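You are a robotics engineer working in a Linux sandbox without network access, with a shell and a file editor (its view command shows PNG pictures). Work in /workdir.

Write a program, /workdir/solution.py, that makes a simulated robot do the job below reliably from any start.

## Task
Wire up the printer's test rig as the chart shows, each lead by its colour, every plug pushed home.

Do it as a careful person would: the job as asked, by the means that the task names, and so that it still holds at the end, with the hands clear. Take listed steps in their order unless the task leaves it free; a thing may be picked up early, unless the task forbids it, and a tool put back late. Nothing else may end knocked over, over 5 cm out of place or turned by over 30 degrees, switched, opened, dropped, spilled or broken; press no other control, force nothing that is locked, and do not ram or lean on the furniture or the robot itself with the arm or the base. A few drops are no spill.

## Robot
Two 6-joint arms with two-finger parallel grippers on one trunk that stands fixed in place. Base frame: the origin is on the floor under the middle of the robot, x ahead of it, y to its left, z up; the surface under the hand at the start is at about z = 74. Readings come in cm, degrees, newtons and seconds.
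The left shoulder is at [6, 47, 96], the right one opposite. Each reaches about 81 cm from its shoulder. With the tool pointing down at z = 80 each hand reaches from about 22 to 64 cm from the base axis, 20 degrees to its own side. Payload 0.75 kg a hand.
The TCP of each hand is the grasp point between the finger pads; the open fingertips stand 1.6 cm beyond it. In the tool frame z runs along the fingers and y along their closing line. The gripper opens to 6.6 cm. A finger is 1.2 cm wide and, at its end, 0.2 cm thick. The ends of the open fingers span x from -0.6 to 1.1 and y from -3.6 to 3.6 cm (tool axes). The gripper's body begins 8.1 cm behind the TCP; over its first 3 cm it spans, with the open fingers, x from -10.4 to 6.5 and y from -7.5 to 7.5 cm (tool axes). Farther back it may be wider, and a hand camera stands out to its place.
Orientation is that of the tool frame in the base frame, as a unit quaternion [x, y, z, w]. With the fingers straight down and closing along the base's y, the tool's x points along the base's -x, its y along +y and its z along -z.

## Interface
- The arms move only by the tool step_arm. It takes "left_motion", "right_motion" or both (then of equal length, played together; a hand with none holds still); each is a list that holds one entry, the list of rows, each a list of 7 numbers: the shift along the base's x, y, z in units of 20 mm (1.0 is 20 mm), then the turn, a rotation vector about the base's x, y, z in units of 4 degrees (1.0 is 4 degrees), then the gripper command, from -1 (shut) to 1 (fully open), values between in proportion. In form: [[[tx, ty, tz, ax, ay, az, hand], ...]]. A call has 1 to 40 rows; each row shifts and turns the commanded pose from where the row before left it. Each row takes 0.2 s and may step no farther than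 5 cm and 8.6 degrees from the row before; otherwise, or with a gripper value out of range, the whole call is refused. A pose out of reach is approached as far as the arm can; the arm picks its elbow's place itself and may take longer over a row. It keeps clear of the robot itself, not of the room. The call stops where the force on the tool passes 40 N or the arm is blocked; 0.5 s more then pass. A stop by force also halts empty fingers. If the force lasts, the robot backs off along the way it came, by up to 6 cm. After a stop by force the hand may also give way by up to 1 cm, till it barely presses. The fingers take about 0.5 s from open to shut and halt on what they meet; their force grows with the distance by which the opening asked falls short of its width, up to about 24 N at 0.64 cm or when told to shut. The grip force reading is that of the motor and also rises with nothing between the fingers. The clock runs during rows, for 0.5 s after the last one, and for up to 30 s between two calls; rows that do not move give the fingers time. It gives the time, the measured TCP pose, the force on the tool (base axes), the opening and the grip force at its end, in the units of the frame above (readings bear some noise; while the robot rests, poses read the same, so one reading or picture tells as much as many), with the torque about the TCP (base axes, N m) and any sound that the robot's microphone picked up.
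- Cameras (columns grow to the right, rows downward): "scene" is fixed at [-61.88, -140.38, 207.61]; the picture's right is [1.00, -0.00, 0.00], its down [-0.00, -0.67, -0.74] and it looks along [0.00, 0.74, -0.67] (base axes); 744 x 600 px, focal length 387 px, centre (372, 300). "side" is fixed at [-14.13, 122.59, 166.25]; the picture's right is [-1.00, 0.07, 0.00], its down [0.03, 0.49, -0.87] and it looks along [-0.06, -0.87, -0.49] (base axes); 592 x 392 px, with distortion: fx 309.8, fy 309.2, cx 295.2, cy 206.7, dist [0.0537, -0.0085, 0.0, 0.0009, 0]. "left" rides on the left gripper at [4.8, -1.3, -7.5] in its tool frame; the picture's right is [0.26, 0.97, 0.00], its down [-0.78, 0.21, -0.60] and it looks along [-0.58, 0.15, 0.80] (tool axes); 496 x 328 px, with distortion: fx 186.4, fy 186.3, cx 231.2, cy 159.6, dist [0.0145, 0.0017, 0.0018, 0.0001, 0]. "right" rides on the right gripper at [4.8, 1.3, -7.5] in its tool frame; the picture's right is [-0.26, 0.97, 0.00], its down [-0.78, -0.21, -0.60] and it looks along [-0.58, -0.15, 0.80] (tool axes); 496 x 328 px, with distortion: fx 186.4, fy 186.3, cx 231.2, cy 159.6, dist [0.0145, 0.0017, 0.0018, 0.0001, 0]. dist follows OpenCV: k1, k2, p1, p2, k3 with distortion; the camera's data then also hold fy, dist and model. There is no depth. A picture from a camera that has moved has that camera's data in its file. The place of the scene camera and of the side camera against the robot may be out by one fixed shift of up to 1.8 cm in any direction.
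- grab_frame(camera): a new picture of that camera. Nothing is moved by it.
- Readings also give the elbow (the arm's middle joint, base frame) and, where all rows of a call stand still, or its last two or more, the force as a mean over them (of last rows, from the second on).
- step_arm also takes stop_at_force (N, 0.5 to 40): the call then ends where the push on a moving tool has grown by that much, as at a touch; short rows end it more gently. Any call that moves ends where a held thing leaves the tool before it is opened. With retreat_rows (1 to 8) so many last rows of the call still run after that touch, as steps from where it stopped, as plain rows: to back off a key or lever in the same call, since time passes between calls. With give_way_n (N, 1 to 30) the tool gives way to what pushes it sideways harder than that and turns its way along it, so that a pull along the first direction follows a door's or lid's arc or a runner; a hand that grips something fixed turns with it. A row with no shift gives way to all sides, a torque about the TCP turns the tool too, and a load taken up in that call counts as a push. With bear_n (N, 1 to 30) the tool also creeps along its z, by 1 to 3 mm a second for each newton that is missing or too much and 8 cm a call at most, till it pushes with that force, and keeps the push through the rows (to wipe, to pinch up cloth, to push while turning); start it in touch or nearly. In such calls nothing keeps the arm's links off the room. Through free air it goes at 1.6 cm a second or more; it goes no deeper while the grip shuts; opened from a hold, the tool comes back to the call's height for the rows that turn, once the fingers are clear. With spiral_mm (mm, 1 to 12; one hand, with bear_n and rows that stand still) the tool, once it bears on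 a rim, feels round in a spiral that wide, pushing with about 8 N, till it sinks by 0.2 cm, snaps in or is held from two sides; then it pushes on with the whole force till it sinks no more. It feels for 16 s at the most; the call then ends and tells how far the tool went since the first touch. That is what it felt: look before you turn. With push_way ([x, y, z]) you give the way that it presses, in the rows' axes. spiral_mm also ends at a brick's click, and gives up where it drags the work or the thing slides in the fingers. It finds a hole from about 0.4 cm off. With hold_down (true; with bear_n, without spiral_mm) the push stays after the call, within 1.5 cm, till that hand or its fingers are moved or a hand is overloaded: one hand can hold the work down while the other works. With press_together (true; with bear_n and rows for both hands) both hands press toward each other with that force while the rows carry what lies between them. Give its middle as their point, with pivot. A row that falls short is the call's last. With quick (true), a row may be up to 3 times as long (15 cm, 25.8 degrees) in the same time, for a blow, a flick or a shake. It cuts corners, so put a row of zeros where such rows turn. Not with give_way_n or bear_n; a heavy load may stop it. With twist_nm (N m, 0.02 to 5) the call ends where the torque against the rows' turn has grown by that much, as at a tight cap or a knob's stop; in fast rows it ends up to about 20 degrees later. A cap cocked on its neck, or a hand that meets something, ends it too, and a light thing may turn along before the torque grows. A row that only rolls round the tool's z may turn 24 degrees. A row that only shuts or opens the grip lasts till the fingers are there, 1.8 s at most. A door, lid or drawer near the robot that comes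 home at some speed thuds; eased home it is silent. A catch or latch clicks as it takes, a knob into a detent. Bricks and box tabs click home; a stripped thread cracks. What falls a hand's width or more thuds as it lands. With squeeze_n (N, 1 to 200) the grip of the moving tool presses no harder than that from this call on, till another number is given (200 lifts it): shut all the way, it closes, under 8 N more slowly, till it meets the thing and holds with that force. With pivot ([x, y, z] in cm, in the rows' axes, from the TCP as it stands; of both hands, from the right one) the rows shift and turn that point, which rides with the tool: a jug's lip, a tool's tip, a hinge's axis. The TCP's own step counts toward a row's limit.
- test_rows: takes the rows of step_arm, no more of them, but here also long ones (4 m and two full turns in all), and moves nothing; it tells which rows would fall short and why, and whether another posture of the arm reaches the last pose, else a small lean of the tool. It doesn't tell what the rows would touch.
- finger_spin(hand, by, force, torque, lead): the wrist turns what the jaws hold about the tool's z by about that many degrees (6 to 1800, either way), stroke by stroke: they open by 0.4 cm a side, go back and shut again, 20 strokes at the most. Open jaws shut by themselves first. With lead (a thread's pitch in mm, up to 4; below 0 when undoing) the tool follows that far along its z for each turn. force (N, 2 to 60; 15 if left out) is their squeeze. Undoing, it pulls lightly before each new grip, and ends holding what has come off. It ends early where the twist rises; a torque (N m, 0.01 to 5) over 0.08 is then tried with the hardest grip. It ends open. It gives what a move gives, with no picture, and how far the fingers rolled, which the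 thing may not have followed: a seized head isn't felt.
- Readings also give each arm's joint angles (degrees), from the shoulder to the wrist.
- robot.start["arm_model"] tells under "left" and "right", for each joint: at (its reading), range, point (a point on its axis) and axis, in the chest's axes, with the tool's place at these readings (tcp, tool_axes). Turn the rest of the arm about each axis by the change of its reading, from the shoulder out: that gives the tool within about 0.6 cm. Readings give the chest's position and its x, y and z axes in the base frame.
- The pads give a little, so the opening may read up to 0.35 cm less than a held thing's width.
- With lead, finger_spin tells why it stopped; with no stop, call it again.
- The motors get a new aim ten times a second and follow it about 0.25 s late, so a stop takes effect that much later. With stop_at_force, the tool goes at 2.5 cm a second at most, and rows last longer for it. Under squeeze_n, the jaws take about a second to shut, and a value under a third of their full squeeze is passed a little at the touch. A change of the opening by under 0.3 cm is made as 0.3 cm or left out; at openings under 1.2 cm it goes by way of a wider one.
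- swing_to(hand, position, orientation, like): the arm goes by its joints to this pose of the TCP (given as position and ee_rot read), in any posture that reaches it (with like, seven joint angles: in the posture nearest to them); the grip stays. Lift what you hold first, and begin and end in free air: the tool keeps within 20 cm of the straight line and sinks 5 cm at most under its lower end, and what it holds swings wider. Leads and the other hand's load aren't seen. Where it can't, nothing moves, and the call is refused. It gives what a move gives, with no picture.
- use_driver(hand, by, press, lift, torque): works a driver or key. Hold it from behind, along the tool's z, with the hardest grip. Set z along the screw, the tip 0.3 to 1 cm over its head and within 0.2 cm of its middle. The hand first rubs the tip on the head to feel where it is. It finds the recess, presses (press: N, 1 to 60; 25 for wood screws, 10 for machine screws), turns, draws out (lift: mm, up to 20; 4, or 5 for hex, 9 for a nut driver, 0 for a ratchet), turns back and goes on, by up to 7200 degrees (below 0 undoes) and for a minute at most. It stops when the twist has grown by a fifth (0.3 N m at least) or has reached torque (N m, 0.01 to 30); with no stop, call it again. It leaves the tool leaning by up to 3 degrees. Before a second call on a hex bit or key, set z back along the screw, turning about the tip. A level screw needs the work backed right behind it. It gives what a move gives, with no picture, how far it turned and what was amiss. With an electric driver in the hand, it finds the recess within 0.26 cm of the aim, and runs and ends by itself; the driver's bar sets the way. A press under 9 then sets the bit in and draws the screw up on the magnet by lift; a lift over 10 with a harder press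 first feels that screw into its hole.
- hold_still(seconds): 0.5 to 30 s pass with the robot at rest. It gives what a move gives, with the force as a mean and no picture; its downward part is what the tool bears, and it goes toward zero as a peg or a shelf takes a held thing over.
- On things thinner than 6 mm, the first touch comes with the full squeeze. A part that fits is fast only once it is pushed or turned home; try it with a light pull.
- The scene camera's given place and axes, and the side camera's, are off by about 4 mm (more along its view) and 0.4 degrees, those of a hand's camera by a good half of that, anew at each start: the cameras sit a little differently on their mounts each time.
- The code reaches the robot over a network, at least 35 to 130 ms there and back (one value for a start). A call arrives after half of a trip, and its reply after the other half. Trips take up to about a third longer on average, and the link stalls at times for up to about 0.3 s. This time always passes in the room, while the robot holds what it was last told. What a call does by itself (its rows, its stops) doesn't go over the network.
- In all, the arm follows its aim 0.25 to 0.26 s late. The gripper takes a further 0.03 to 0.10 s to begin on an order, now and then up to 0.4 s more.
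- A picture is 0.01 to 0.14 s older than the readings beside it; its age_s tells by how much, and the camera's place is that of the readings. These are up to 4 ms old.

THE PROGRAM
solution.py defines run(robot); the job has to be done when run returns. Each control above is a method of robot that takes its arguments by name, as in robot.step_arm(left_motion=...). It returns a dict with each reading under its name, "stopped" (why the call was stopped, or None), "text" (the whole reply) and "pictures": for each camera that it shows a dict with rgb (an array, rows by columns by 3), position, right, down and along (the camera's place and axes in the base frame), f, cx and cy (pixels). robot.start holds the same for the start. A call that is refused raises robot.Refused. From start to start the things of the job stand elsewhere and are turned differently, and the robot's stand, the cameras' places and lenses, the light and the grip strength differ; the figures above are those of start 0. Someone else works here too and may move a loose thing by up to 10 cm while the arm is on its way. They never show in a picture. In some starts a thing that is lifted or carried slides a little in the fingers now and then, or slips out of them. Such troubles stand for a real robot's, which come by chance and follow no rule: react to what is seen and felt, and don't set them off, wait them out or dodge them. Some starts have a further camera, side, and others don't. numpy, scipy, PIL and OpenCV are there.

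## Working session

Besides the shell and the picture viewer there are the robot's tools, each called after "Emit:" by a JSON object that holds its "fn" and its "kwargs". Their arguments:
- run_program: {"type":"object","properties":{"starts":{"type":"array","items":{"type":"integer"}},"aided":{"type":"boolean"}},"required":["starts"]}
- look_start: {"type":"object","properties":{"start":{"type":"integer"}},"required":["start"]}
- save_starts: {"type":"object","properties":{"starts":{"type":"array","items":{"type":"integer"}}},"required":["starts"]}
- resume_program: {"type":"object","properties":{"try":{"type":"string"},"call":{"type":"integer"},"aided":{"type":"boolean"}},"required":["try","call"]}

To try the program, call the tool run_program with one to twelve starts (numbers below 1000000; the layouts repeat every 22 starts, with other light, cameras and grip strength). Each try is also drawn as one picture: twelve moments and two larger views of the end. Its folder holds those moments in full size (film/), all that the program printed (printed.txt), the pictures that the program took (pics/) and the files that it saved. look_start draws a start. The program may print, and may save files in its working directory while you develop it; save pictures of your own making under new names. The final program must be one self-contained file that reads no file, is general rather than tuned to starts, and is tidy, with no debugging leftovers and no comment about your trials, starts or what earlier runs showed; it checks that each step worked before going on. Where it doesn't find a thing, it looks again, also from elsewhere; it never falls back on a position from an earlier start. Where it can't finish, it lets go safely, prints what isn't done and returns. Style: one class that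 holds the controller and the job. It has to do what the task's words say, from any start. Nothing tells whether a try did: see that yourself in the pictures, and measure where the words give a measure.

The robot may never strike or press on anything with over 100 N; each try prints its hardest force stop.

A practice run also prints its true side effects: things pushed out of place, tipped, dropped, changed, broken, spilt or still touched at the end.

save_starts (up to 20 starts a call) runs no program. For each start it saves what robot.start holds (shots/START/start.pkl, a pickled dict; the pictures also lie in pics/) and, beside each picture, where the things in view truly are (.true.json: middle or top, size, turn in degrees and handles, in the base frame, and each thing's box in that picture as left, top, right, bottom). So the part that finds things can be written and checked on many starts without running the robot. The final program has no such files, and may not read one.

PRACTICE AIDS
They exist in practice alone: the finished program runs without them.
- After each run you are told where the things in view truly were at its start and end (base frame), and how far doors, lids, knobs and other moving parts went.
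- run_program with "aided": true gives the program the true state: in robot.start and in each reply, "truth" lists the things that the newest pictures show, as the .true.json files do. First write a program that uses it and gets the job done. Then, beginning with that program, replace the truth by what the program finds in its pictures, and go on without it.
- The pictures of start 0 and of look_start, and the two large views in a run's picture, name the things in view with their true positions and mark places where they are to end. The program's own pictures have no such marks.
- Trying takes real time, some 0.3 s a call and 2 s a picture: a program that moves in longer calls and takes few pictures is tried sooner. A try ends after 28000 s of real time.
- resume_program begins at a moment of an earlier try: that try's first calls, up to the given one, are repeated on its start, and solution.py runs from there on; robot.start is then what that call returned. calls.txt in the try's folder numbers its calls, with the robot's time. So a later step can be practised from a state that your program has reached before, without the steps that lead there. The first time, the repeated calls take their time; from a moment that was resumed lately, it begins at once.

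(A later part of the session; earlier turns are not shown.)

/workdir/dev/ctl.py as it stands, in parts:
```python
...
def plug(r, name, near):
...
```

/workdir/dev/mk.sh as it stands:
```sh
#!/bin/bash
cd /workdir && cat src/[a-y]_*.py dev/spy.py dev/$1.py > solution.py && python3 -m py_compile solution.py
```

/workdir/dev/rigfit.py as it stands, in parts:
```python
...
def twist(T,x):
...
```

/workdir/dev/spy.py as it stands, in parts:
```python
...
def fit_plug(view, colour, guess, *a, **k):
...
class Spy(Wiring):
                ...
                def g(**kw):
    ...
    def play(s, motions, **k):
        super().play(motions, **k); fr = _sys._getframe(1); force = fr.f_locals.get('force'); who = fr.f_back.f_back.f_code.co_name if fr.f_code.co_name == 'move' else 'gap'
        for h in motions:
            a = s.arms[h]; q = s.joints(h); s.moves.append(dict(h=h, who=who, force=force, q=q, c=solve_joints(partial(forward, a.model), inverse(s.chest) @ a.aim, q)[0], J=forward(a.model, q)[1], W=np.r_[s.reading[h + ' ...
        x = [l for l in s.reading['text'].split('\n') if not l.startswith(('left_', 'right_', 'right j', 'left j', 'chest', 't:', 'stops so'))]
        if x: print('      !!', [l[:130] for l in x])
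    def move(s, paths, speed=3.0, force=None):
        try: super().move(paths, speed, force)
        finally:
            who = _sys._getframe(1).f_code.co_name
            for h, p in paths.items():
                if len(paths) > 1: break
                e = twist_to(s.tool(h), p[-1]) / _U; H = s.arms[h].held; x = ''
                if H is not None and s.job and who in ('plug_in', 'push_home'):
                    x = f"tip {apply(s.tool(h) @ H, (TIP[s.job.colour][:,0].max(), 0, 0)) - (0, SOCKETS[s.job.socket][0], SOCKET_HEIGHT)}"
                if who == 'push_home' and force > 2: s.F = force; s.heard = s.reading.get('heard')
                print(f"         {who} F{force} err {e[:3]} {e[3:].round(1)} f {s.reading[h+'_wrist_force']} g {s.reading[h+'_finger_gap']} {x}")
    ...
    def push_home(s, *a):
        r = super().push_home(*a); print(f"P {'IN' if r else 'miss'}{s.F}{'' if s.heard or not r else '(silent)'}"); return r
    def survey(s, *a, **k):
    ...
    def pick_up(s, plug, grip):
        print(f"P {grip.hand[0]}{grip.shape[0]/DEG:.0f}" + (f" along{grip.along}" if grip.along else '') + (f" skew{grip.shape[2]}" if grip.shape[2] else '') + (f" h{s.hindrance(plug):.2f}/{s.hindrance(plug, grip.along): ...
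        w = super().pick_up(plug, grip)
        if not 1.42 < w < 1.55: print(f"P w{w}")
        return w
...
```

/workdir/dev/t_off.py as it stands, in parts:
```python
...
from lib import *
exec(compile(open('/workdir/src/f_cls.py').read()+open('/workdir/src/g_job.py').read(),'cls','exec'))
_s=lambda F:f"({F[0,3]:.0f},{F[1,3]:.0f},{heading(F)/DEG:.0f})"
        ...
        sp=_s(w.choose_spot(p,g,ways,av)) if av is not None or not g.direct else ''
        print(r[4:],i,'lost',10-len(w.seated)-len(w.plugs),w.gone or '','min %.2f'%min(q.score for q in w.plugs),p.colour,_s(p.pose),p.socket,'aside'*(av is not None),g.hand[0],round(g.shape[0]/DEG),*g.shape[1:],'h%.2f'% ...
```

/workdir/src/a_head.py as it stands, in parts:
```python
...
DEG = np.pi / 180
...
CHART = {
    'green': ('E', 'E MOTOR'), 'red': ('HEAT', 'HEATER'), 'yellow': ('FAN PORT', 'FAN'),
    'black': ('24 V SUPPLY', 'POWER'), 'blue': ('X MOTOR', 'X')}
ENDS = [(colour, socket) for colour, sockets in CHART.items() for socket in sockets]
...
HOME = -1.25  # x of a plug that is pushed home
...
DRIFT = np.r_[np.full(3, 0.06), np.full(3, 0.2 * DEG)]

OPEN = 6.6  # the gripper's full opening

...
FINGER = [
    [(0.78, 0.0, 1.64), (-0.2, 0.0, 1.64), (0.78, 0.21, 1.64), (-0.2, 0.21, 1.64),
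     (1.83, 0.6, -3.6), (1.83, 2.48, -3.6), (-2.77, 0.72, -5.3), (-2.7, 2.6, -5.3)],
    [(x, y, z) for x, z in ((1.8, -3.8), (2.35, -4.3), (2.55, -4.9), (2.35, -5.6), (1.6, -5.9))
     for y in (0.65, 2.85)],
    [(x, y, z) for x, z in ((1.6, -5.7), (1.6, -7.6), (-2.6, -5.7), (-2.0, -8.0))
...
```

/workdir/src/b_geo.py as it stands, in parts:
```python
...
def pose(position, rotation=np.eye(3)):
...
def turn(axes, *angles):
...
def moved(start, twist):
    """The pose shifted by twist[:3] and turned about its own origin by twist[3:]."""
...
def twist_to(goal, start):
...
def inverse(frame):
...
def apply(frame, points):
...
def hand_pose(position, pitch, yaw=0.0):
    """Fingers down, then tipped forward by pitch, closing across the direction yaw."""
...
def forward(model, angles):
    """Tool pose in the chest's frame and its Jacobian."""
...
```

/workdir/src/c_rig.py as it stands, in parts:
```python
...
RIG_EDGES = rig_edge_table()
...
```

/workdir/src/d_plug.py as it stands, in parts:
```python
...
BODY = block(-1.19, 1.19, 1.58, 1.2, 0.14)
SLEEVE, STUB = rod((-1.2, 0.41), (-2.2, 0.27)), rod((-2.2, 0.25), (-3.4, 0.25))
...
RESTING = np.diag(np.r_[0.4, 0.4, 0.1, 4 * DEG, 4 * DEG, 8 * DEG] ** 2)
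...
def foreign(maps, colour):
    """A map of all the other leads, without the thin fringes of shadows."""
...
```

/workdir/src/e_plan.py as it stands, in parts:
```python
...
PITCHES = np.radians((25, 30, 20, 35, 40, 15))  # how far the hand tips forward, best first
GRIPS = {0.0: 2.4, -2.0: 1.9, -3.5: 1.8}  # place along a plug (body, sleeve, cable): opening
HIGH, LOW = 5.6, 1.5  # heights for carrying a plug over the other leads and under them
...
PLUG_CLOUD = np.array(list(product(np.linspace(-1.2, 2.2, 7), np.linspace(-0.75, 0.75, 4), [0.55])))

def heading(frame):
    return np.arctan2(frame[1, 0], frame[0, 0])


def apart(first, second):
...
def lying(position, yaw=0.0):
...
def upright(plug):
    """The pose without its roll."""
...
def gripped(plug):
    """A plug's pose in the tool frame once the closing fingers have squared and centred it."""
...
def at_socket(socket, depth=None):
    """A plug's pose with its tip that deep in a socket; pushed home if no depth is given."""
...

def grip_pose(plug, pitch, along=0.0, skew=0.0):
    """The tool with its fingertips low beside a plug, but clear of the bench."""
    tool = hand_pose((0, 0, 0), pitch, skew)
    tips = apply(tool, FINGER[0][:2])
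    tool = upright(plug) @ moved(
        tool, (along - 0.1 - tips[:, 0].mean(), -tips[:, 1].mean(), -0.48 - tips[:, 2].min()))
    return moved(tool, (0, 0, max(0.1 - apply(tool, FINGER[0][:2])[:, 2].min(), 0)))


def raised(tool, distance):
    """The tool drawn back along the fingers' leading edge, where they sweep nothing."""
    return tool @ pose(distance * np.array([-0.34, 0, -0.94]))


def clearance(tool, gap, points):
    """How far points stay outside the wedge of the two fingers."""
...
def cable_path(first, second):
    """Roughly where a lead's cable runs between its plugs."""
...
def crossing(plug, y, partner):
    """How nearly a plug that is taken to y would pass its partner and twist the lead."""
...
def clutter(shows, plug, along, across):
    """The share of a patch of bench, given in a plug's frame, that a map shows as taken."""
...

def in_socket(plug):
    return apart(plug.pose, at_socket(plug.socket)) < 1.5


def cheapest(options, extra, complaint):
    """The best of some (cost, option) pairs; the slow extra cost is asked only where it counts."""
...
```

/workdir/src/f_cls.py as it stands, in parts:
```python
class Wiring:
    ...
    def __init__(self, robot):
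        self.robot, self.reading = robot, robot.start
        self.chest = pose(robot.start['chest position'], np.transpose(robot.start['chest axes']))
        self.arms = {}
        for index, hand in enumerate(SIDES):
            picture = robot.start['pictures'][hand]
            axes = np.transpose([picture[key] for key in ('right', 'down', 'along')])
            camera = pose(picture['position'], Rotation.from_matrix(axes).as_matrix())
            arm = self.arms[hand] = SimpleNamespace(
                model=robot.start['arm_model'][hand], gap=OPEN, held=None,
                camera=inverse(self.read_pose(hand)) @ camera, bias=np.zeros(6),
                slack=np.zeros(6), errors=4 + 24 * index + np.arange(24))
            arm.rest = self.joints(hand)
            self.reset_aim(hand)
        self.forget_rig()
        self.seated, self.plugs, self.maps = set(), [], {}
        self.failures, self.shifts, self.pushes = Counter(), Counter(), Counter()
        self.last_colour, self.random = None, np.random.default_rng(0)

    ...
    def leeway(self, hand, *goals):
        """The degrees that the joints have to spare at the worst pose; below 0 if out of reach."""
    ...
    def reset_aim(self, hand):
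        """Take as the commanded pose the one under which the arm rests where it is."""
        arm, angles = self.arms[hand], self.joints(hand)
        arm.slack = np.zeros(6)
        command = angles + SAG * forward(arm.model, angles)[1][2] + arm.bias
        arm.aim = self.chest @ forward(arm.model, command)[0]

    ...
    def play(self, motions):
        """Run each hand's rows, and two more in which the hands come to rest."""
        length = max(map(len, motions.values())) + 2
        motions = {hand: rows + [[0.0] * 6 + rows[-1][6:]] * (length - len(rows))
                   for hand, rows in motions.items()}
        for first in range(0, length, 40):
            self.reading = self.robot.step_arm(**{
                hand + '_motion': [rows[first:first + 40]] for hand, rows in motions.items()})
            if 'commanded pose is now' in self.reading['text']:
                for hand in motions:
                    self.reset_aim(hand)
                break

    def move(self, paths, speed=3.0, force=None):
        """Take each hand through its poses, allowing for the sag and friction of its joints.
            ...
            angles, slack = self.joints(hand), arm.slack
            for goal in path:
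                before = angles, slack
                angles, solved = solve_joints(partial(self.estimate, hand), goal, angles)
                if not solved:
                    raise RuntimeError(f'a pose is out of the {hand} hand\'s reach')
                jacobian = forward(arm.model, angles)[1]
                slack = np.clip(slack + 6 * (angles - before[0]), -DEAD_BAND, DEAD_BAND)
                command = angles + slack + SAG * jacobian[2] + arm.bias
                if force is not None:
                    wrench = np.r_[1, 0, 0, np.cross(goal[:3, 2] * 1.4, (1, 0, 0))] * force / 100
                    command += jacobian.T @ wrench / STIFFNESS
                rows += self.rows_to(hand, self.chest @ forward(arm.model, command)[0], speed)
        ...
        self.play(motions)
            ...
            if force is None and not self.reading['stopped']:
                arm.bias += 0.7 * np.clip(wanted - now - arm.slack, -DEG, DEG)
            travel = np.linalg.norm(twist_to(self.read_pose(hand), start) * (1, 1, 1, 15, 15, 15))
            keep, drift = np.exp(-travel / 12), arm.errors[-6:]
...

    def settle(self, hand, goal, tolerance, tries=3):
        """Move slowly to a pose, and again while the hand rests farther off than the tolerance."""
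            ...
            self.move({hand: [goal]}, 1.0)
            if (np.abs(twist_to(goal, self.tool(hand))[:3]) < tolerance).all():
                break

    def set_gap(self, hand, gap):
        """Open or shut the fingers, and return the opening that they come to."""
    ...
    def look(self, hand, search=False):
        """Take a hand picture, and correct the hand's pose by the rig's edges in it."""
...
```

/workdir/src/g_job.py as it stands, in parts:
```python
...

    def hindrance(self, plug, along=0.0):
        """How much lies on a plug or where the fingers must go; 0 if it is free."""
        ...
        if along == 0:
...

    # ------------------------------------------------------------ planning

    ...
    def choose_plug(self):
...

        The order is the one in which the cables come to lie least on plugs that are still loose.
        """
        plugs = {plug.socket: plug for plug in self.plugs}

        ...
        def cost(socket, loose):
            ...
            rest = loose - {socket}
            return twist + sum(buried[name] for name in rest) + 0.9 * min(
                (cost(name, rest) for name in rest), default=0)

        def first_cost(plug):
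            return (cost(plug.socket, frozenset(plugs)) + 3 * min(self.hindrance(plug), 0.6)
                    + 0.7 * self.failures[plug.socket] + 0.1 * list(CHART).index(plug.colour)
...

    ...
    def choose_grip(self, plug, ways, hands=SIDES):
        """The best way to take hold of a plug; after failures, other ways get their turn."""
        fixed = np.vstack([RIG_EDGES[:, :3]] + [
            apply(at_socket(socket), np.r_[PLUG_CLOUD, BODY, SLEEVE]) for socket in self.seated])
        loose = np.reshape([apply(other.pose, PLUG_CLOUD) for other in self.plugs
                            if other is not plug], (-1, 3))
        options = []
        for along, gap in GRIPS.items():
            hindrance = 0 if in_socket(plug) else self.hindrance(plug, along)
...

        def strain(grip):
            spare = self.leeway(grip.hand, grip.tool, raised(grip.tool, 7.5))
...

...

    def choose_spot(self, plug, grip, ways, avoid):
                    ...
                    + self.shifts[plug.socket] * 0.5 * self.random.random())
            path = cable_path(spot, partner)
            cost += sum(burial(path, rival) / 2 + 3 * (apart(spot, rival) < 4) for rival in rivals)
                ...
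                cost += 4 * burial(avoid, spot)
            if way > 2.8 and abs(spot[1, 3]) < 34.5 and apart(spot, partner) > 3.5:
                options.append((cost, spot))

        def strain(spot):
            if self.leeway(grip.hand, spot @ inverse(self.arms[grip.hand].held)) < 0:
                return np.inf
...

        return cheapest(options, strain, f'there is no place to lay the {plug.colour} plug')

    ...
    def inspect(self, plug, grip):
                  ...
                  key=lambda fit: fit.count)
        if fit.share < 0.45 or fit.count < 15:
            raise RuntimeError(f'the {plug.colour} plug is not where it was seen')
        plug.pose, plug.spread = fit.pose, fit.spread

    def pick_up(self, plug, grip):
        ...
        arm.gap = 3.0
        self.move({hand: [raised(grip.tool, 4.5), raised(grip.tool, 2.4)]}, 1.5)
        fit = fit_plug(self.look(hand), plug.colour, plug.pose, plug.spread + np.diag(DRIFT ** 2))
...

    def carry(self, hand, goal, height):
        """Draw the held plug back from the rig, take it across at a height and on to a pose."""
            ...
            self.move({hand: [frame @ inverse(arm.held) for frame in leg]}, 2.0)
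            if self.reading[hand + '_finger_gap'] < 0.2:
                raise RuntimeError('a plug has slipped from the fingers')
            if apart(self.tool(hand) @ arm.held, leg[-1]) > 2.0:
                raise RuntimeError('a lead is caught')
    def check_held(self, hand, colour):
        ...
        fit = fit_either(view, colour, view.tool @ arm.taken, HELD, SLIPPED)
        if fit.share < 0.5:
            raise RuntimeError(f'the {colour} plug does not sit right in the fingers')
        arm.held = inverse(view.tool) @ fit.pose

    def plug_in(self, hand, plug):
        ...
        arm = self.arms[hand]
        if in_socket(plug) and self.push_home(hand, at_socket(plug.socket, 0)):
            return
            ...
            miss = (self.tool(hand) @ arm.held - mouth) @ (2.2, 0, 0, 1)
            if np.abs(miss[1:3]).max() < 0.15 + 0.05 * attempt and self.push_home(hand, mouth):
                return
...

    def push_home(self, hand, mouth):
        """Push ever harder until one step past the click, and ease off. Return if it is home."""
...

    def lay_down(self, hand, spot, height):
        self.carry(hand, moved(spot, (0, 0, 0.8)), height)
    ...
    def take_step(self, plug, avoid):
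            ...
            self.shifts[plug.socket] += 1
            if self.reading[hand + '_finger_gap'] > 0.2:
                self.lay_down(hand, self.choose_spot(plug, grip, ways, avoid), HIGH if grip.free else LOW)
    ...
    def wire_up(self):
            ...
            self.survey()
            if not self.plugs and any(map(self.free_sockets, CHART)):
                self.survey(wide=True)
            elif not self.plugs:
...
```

View /workdir/v/a.png

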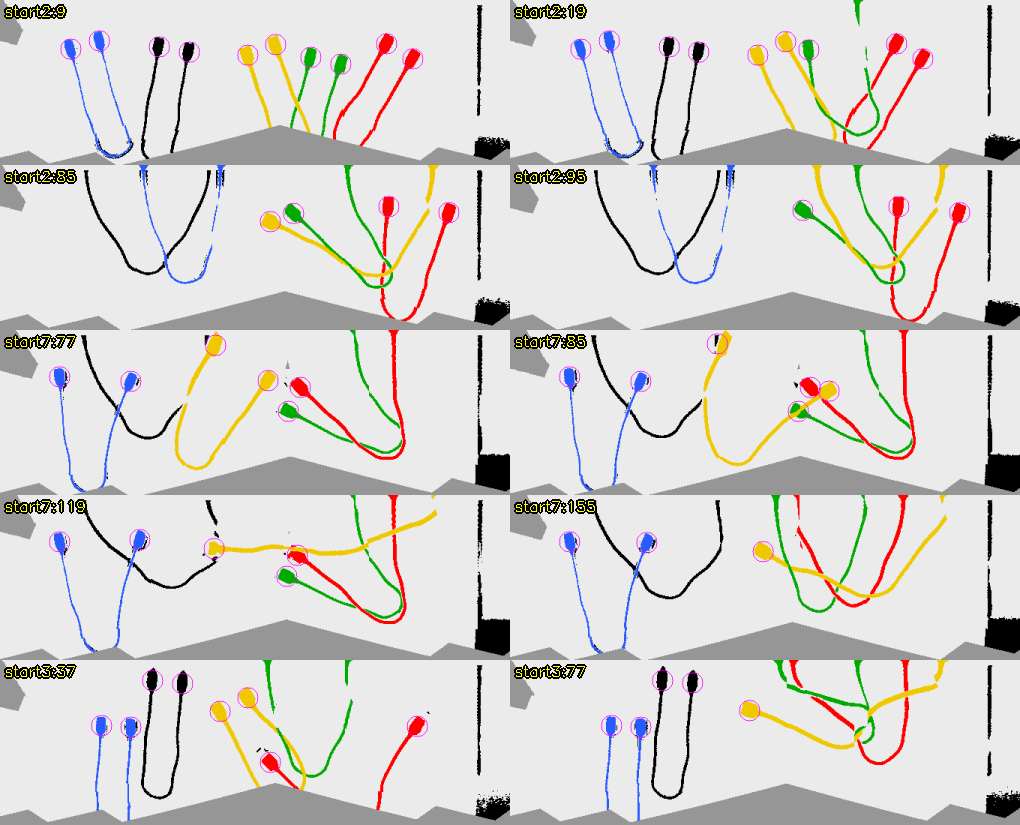

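```bash
cd /workdir && python3 - <<'E'
def edit(p,*pairs):
    s=open(p).read()
    for a,b in pairs:
        if isinstance(a,tuple):
            i=s.index(a[0]); j=s.index(a[1],i); s=s[:i]+b+s[j:]
        else:
            assert s.count(a)==1,(a,s.count(a)); s=s.replace(a,b)
    open(p,'w').write(s)
import inspect
open('/workdir/dev/ed.py','w').write('''def edit(p,*pairs):
    p='/workdir/'+p; s=open(p).read()
    for a,b in pairs:
        if isinstance(a,tuple):
            i=s.index(a[0]); j=s.index(a[1],i) if a[1] else len(s); s=s[:i]+b+s[j:]
        else:
            assert s.count(a)==1,(a,s.count(a)); s=s.replace(a,b)
    open(p,'w').write(s)
''')
E
cd dev; python3 - <<'E'
from ed import edit
edit('src/f_cls.py',
('''@ camera, bias=np.zeros(6),
                slack=np.zeros(6), errors=''','''@ camera,
                errors='''),
("forward(arm.model, angles)[1][2] + arm.bias","forward(arm.model, angles)[1][2]"),
("SAG * jacobian[2] + arm.bias","SAG * jacobian[2]"),
("""                arm.bias += 0.7 * np.clip(wanted - now - arm.slack, -DEG, DEG)
""","""                arm.aim = moved(arm.aim, 0.7 * forward(arm.model, now)[1] @ (now + arm.slack - wanted))
"""),
("if 'commanded pose is now' in self.reading['text']:","if self.reading['stopped'] or 'out of reach' in self.reading['text']:"))
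edit('src/e_plan.py',
(("GRIPS = {","PLUG_CLOUD"),'''HIGH, LOW = 5.6, 1.8  # heights for carrying a plug over the other leads and under them
FREE = 0.15  # the most hindrance at which a plug is lifted
ROUNDS = 60
'''),
("\n\ndef heading",'''SEATED_CLOUD = np.r_[PLUG_CLOUD, BODY, SLEEVE]
CABLE_CLOUD = np.array([(-2.2 - x, x * y, -0.15 * x) for x in (1, 2) for y in (-0.4, 0, 0.4)])


def heading'''),
(("def grip_pose","def raised"),'''def grip_pose(place, pitch, skew=0.0):
    """The tool with its fingertips low beside a plug or cable, but clear of the bench."""
    tool = hand_pose((0, 0, 0), pitch, skew)
    tips = apply(tool, FINGER[0][:2])
    tool = upright(place) @ moved(tool, (-0.1, 0, -0.48) - np.r_[tips.mean(0)[:2], tips[:, 2].min()])
    return moved(tool, (0, 0, max(0.05 - apply(tool, FINGER[0][:2])[:, 2].min(), 0)))


'''),
("def in_socket",'''def handles(plug, shows):
    """Where a plug can be gripped, by the length from its middle: body, sleeve and cable."""
    places = {0: plug, 2: plug @ pose((-2.0, 0, 0))}
    place = moved(lying(apply(plug, (-2.4, 0, 0)), heading(plug)), (0, 0, -0.1))
    for length in range(3, 12):
        rays = {bend: place @ pose((0, 0, 0), turn('Z', bend)) for bend in np.arange(-0.5, 0.51, 0.1)}
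        scores = {bend: clutter(shows, ray, (-2.2, -0.5), (-0.15, 0.15)) - 0.4 * abs(bend)
                  for bend, ray in rays.items()}
        if max(scores.values()) < 0.15:
            break
        place = places[length] = rays[max(scores, key=scores.get)] @ pose((-1.0, 0, 0))
    return places


def in_socket'''))
edit('src/g_job.py',
(("    def hindrance","    # ------------------------------------------------------------ planning"),'''    def hindrance(self, colour, place, length=0):
        """How much lies on a place to grip or where the fingers must go; 0 if it is free."""
        own = self.maps[colour]
        result = 3 * clutter(foreign(self.maps, colour), place, (-1.2, 1.4), (-1.4, 1.4))
        beside = np.array([0.7 if length else 1.3, 1.6])
        result += (1.5 if length else 0.3) * sum(
            clutter(own, place, (-0.8, 0.5), beside * side) for side in (1, -1))
        return result + (0 if length else 1.5 * clutter(-own, place, (-0.8, 0.8), (-0.5, 0.5)))

'''),
('''        The order is the one in which the cables come to lie least on plugs that are still loose.
''','''        The order is the one in which the cables come to lie least on plugs that are still
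        loose, and in which no lead waits long with one end in.
'''),
('''            return twist + sum(buried[name] for name in rest) + 0.9 * min(
''','''            waiting = sum(len(rest & set(ends)) == 1 for colour, ends in CHART.items()
                          if colour != plugs[socket].colour)
            return twist + 0.7 * waiting + sum(min(buried[name], 1.2) for name in rest) + 0.9 * min(
'''),
("3 * min(self.hindrance(plug), 0.6)","min(3 * self.hindrance(plug.colour, plug.pose), 1.0)"),
(("        fixed = np.vstack([RIG_EDGES","        def strain(grip)"),'''        seated = [at_socket(socket) for socket in self.seated]
        hard = np.vstack([RIG_EDGES[:, :3]] + [apply(other, SEATED_CLOUD) for other in seated])
        soft = np.vstack([hard] + [apply(other, CABLE_CLOUD) for other in seated]
                         + [apply(other.pose, PLUG_CLOUD) for other in self.plugs if other is not plug])
        options = []
        places = {0: plug.pose} if in_socket(plug) else handles(plug.pose, self.maps[plug.colour])
        for length, place in places.items():
            hindrance = 0 if in_socket(plug) else self.hindrance(plug.colour, place, length)
            free = length == 0 and hindrance < FREE * (1 + self.shifts[plug.socket] // 3)
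            for hand, (rank, pitch), skew in product(hands, enumerate(PITCHES), (0, 0.3, -0.3)):
                grip = SimpleNamespace(
                    hand=hand, pitch=pitch, skew=skew, length=length, gap=2.0 if length else 2.4,
                    tool=grip_pose(place, pitch, skew), free=free, direct=free and (hand, pitch) in ways)
                cost = (0.05 * rank + 4 * abs(skew) + 0.15 * length + 5 * hindrance - 2 * grip.direct
                        + 5 * max(0.1 - clearance(grip.tool, grip.gap, soft), 0)
                        - 0.02 * ways.get((hand, pitch), 0)
                        + min(self.failures[plug.socket], 3) * self.random.random())
                if clearance(grip.tool, grip.gap, hard) > 0.2:
                    options.append((cost, grip))

'''),
(("        options = []\n        for x, step","            path = cable_path(spot, partner)"),'''        to_tool, options = inverse(self.arms[grip.hand].held), []
        bend = apply(plug.pose, (-17, 0, 0))  # the lead's leg swings about the bend in its middle
        for x, y in product(np.arange(-17, -5, 1.5), plug.pose[1, 3] + np.arange(-21, 22, 1.5)):
            leg = np.array([x, y]) - bend[:2]
            spot = lying((x, y), np.clip(0.75 * np.arctan2(leg[1], leg[0]), -0.8, 0.8))
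            way = max(apart(spot, plug.pose), apart(spot @ to_tool, grip.tool))
            cost = (25 * clutter(others, spot, (-2.5, 2.5), (-2.2, 2.2))
                    + 3 * clutter(self.maps[plug.colour], spot, (-2.5, 2.5), (-2, 2))
                    + (0.06 if grip.free else 0.6) * way + 0.25 * max(17 - np.hypot(*leg), 0)
                    + crossing(plug, y, partner) / 2 + 0.3 * max(apart(spot, partner) - 28, 0)
                    + self.shifts[plug.socket] * 0.5 * self.random.random())
'''),
("if way > 2.8 and abs(spot[1, 3]) < 34.5 and","if apart(spot, plug.pose) > 2.8 and abs(y) < 34.5 and"),
(("            if self.leeway(grip.hand, spot @","        return cheapest(options, strain, f'there is no"),'''            if self.leeway(grip.hand, spot @ to_tool) < 0:
                return np.inf
            side = np.sign(spot[1, 3] - plug.pose[1, 3])
            for penalty, spring in ((8, 0.0), (3, 0.5), (1, 1.0)) if grip.free else ():
                rest = moved(spot, spring * np.array([1.0, -3 * side, 0, 0, 0, 0.5 * side]))
                if all(self.leeway(hand, grip_pose(rest, pitch)) < 0.5 for hand, pitch in ways):
                    return penalty
            return 0

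'''),
('''        if fit.share < 0.45 or fit.count < 15:
            raise RuntimeError(f'the {plug.colour} plug is not where it was seen')
        plug.pose, plug.spread = fit.pose, fit.spread
''','''        if fit.share > 0.45 and fit.count > 15:
            plug.pose, plug.spread = fit.pose, fit.spread
        elif grip.length:
            plug.spread = RESTING
        else:
            raise RuntimeError(f'the {plug.colour} plug is not where it was seen')
'''),
(("        self.move({hand: [raised(grip.tool, 4.5)","    def carry"),'''        self.move({hand: [raised(grip.tool, 5.5), raised(grip.tool, 2.4)]}, 1.5)
        fit = fit_plug(self.look(hand), plug.colour, plug.pose, plug.spread + np.diag(DRIFT ** 2))
        if fit.share > 0.6 and not grip.length:
            plug.pose, grip.tool = fit.pose, grip_pose(fit.pose, grip.pitch, grip.skew)
        arm.gap = grip.gap
        self.settle(hand, raised(grip.tool, 1.5), (0.25, 0.2, 0.3))
        self.settle(hand, grip.tool, (0.2, 0.2, 0.12), 2)
        held = inverse(self.tool(hand)) @ plug.pose
        width = self.set_gap(hand, 0.0)
        if width < (EMPTY if grip.length else 0.9):
            raise RuntimeError(f'the fingers missed the {plug.colour} plug')
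        arm.held = arm.taken = held if grip.length else gripped(held)
        return width

'''),
("if self.reading[hand + '_finger_gap'] < 0.2:","if self.reading[hand + '_finger_gap'] < EMPTY:"),
("if self.reading[hand + '_finger_gap'] > 0.2:","if self.reading[hand + '_finger_gap'] > EMPTY:"),
("if apart(self.tool(hand) @ arm.held, leg[-1]) > 2.0:","if apart(self.tool(hand), leg[-1] @ inverse(arm.held)) > 2.0:"),
('''        if fit.share < 0.5:
            raise RuntimeError(f'the {colour} plug does not sit right in the fingers')
        arm.held = inverse(view.tool) @ fit.pose
''','''        if fit.share > 0.5:
            arm.held = inverse(view.tool) @ fit.pose
        if fit.share <= 0.5 or fit.twist[2] < -0.4 or abs(fit.twist[4]) > 14 * DEG:
            raise RuntimeError(f'the {colour} plug does not sit right in the fingers')
'''),
("self.push_home(hand, at_socket(plug.socket, 0))","self.push_home(hand, at_socket(plug.socket, 0), 21)"),
("            if np.abs(miss[1:3]).max() < 0.15 + 0.05 * attempt and self.push_home(hand, mouth):","            if (np.abs(miss[1:3]).max() < 0.15 + 0.05 * attempt\n                    and self.push_home(hand, mouth, 21 + 4 * min(attempt, 2))):"),
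(("    def push_home","    def lay_down"),'''    def push_home(self, hand, mouth, hardest):
        """Push ever harder until one step past the click, and ease off. Return if it is home."""
        held, home, travel = self.arms[hand].held, False, HOME - mouth[0, 3]
        tip = (self.tool(hand) @ held - mouth) @ (2.2, 0, 0, 1)
        aside = np.zeros(2)
        for newtons in range(1, hardest + 1, 4):
            goal = moved(mouth, (np.clip(tip[0] + 0.3, 0.35, travel + 0.05), *aside))
            self.move({hand: [goal @ inverse(held)]}, 0.5, newtons)
            tip = (self.tool(hand) @ held - mouth) @ (2.2, 0, 0, 1)
            if home or (newtons > 5 and tip[0] < 0.14 + 0.008 * newtons):
                break
            aside = np.clip(aside - 0.7 * tip[1:3], -0.3, 0.3)
            home = 'snap' in str(self.reading.get('heard')) or (newtons > 16 and tip[0] > travel - 0.05)
        self.move({hand: [self.tool(hand)]}, 1.0, 1.0)
        return home

'''),
("            if not self.plugs and any(map(self.free_sockets, CHART)):\n","            if len(self.plugs) + len(self.seated) < len(ENDS) and all(\n                    self.failures[plug.socket] > 1 for plug in self.plugs):\n"),
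)
edit('src/f_cls.py',
('''            if (np.abs(twist_to(goal, self.tool(hand))[:3]) < tolerance).all():
                break
''','''            error = twist_to(self.tool(hand), goal)[:3]
            if error[2] > 0.75:
                raise RuntimeError('the fingers came down on something')
            if (np.abs(error) < tolerance).all():
                break
'''))
edit('src/a_head.py',("OPEN = 6.6  # the gripper's full opening","OPEN, EMPTY = 6.6, 0.07  # the gripper's full opening, and the most that it reads when empty"))
edit('dev/spy.py',("bias=a.bias.copy(), ",""),("l[:130]","l[:230]"),
(("        print(f\"P {grip.hand[0]}","        w = super().pick_up"),'''        h = s.hindrance(plug.colour, plug.pose); print(f"P {grip.hand[0]}{grip.pitch/DEG:.0f}" + (f" len{grip.length}" if grip.length else '') + (f" skew{grip.skew}" if grip.skew else '') + (f" h{h:.2f}" if h > .05 else ''))
'''),
("if who == 'push_home' and force > 2: s.F = force; s.heard = s.reading.get('heard')","if who == 'push_home' and force > 2 and not s.heard: s.F = force; s.heard = s.reading.get('heard')"),
("        r = super().push_home","        s.heard = None; r = super().push_home"))
edit('dev/t_off.py',("round(g.shape[0]/DEG),*g.shape[1:],'h%.2f'%w.hindrance(p)","round(g.pitch/DEG),g.length,g.skew,'h%.2f'%w.hindrance(p.colour,p.pose)"))
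E
./mk.sh e9; python3 t_off.py '014_start[07]' 3
```

```text
start0 9 lost 0  min 0.70 green (-13,-15,-31) E MOTOR  r 25 0 0 h0.00  2/0/0 s
start0 39 lost 0  min 0.72 blue (-3,29,10) X aside l 25 2 0 h0.57 (-6,24,-5) 1/0/0 s
start0 71 lost 0  min 0.78 yellow (-7,-4,44) FAN aside r 25 5 0 h0.20 (-8,-10,22) 1/0/0 s
start0 97 lost 0  min 0.63 yellow (-11,-3,72) FAN PORT  r 25 0 0 h0.00  1/0/0 s
start0 123 lost 1  min 0.83 yellow (-12,-5,71) FAN PORT  r 25 0 0 h0.00  1/0/0 s
start0 153 lost 1 {'E MOTOR'} min 0.74 green (-3,-14,61) E MOTOR  r 40 0 0 h0.12  1/0/0 s
start0 179 lost 4 {'HEAT', 'FAN PORT', 'FAN'} min 0.82 green (-3,-12,47) E MOTOR  r 25 0 0 h0.00  1/0/0 s
start0 203 lost 1  min 0.72 red (0,-35,-63) HEATER  r 25 10 0 h0.30 (-6,-33,-46) 1/0/0 s
start0 221 lost 1  min 0.71 red (0,-35,-63) HEATER  r 25 10 0 h0.30 (-6,-33,-46) 1/0/0 s
start0 247 lost 1  min 0.79 red (-1,-34,-59) HEATER  r 35 4 0 h0.24 (-6,-32,-46) 1/0/0 s
start0 267 lost 1  min 0.79 green (-3,-14,77) E  r 40 3 0.3 h0.22 (-6,3,46) 1/0/0 s
start0 291 lost 1  min 0.78 green (-2,-15,32) E  r 25 5 0 h0.28 (-6,-13,34) 1/0/0 s
start0 321 lost 1  min 0.75 red (-6,-22,-41) HEATER  r 25 0 0 h0.00  1/0/0 s
start0 355 lost 0  min 0.71 green (-2,-15,52) E  r 25 8 0 h0.30 (-6,-13,46) 1/0/0 s
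start0 383 lost 0 {'E MOTOR'} min 0.83 green (-4,-14,100) E aside r 20 11 0 h0.15 (-8,-6,46) 1/0/0 s
start7 9 lost 0  min 0.82 black (-5,11,22) 24 V SUPPLY  l 20 0 0 h0.00  2/0/0 s
start7 37 lost 0 {'HEATER'} min 0.82 red (-2,-23,1) HEATER  r 25 0 0 h0.45  2/0/0 s
start7 67 lost 0  min 0.60 yellow (-7,-3,-30) FAN aside l 25 0 0 h0.00 (-16,-18,-46) 1/0/0 s
start7 93 lost 0  min 0.76 red (-10,-7,52) HEAT  l 25 0 0 h0.00  1/0/0 s
start7 119 lost 0  min 0.74 green (-13,-5,65) E  l 25 0 0 h0.00  1/0/0 s
start7 145 lost 0  min 0.79 red (-10,-7,49) HEAT  l 25 0 0 h0.03  1/0/0 s
start7 175 lost 0  min 0.88 yellow (-9,0,59) FAN PORT  l 25 0 0 h0.00  1/0/0 s
```

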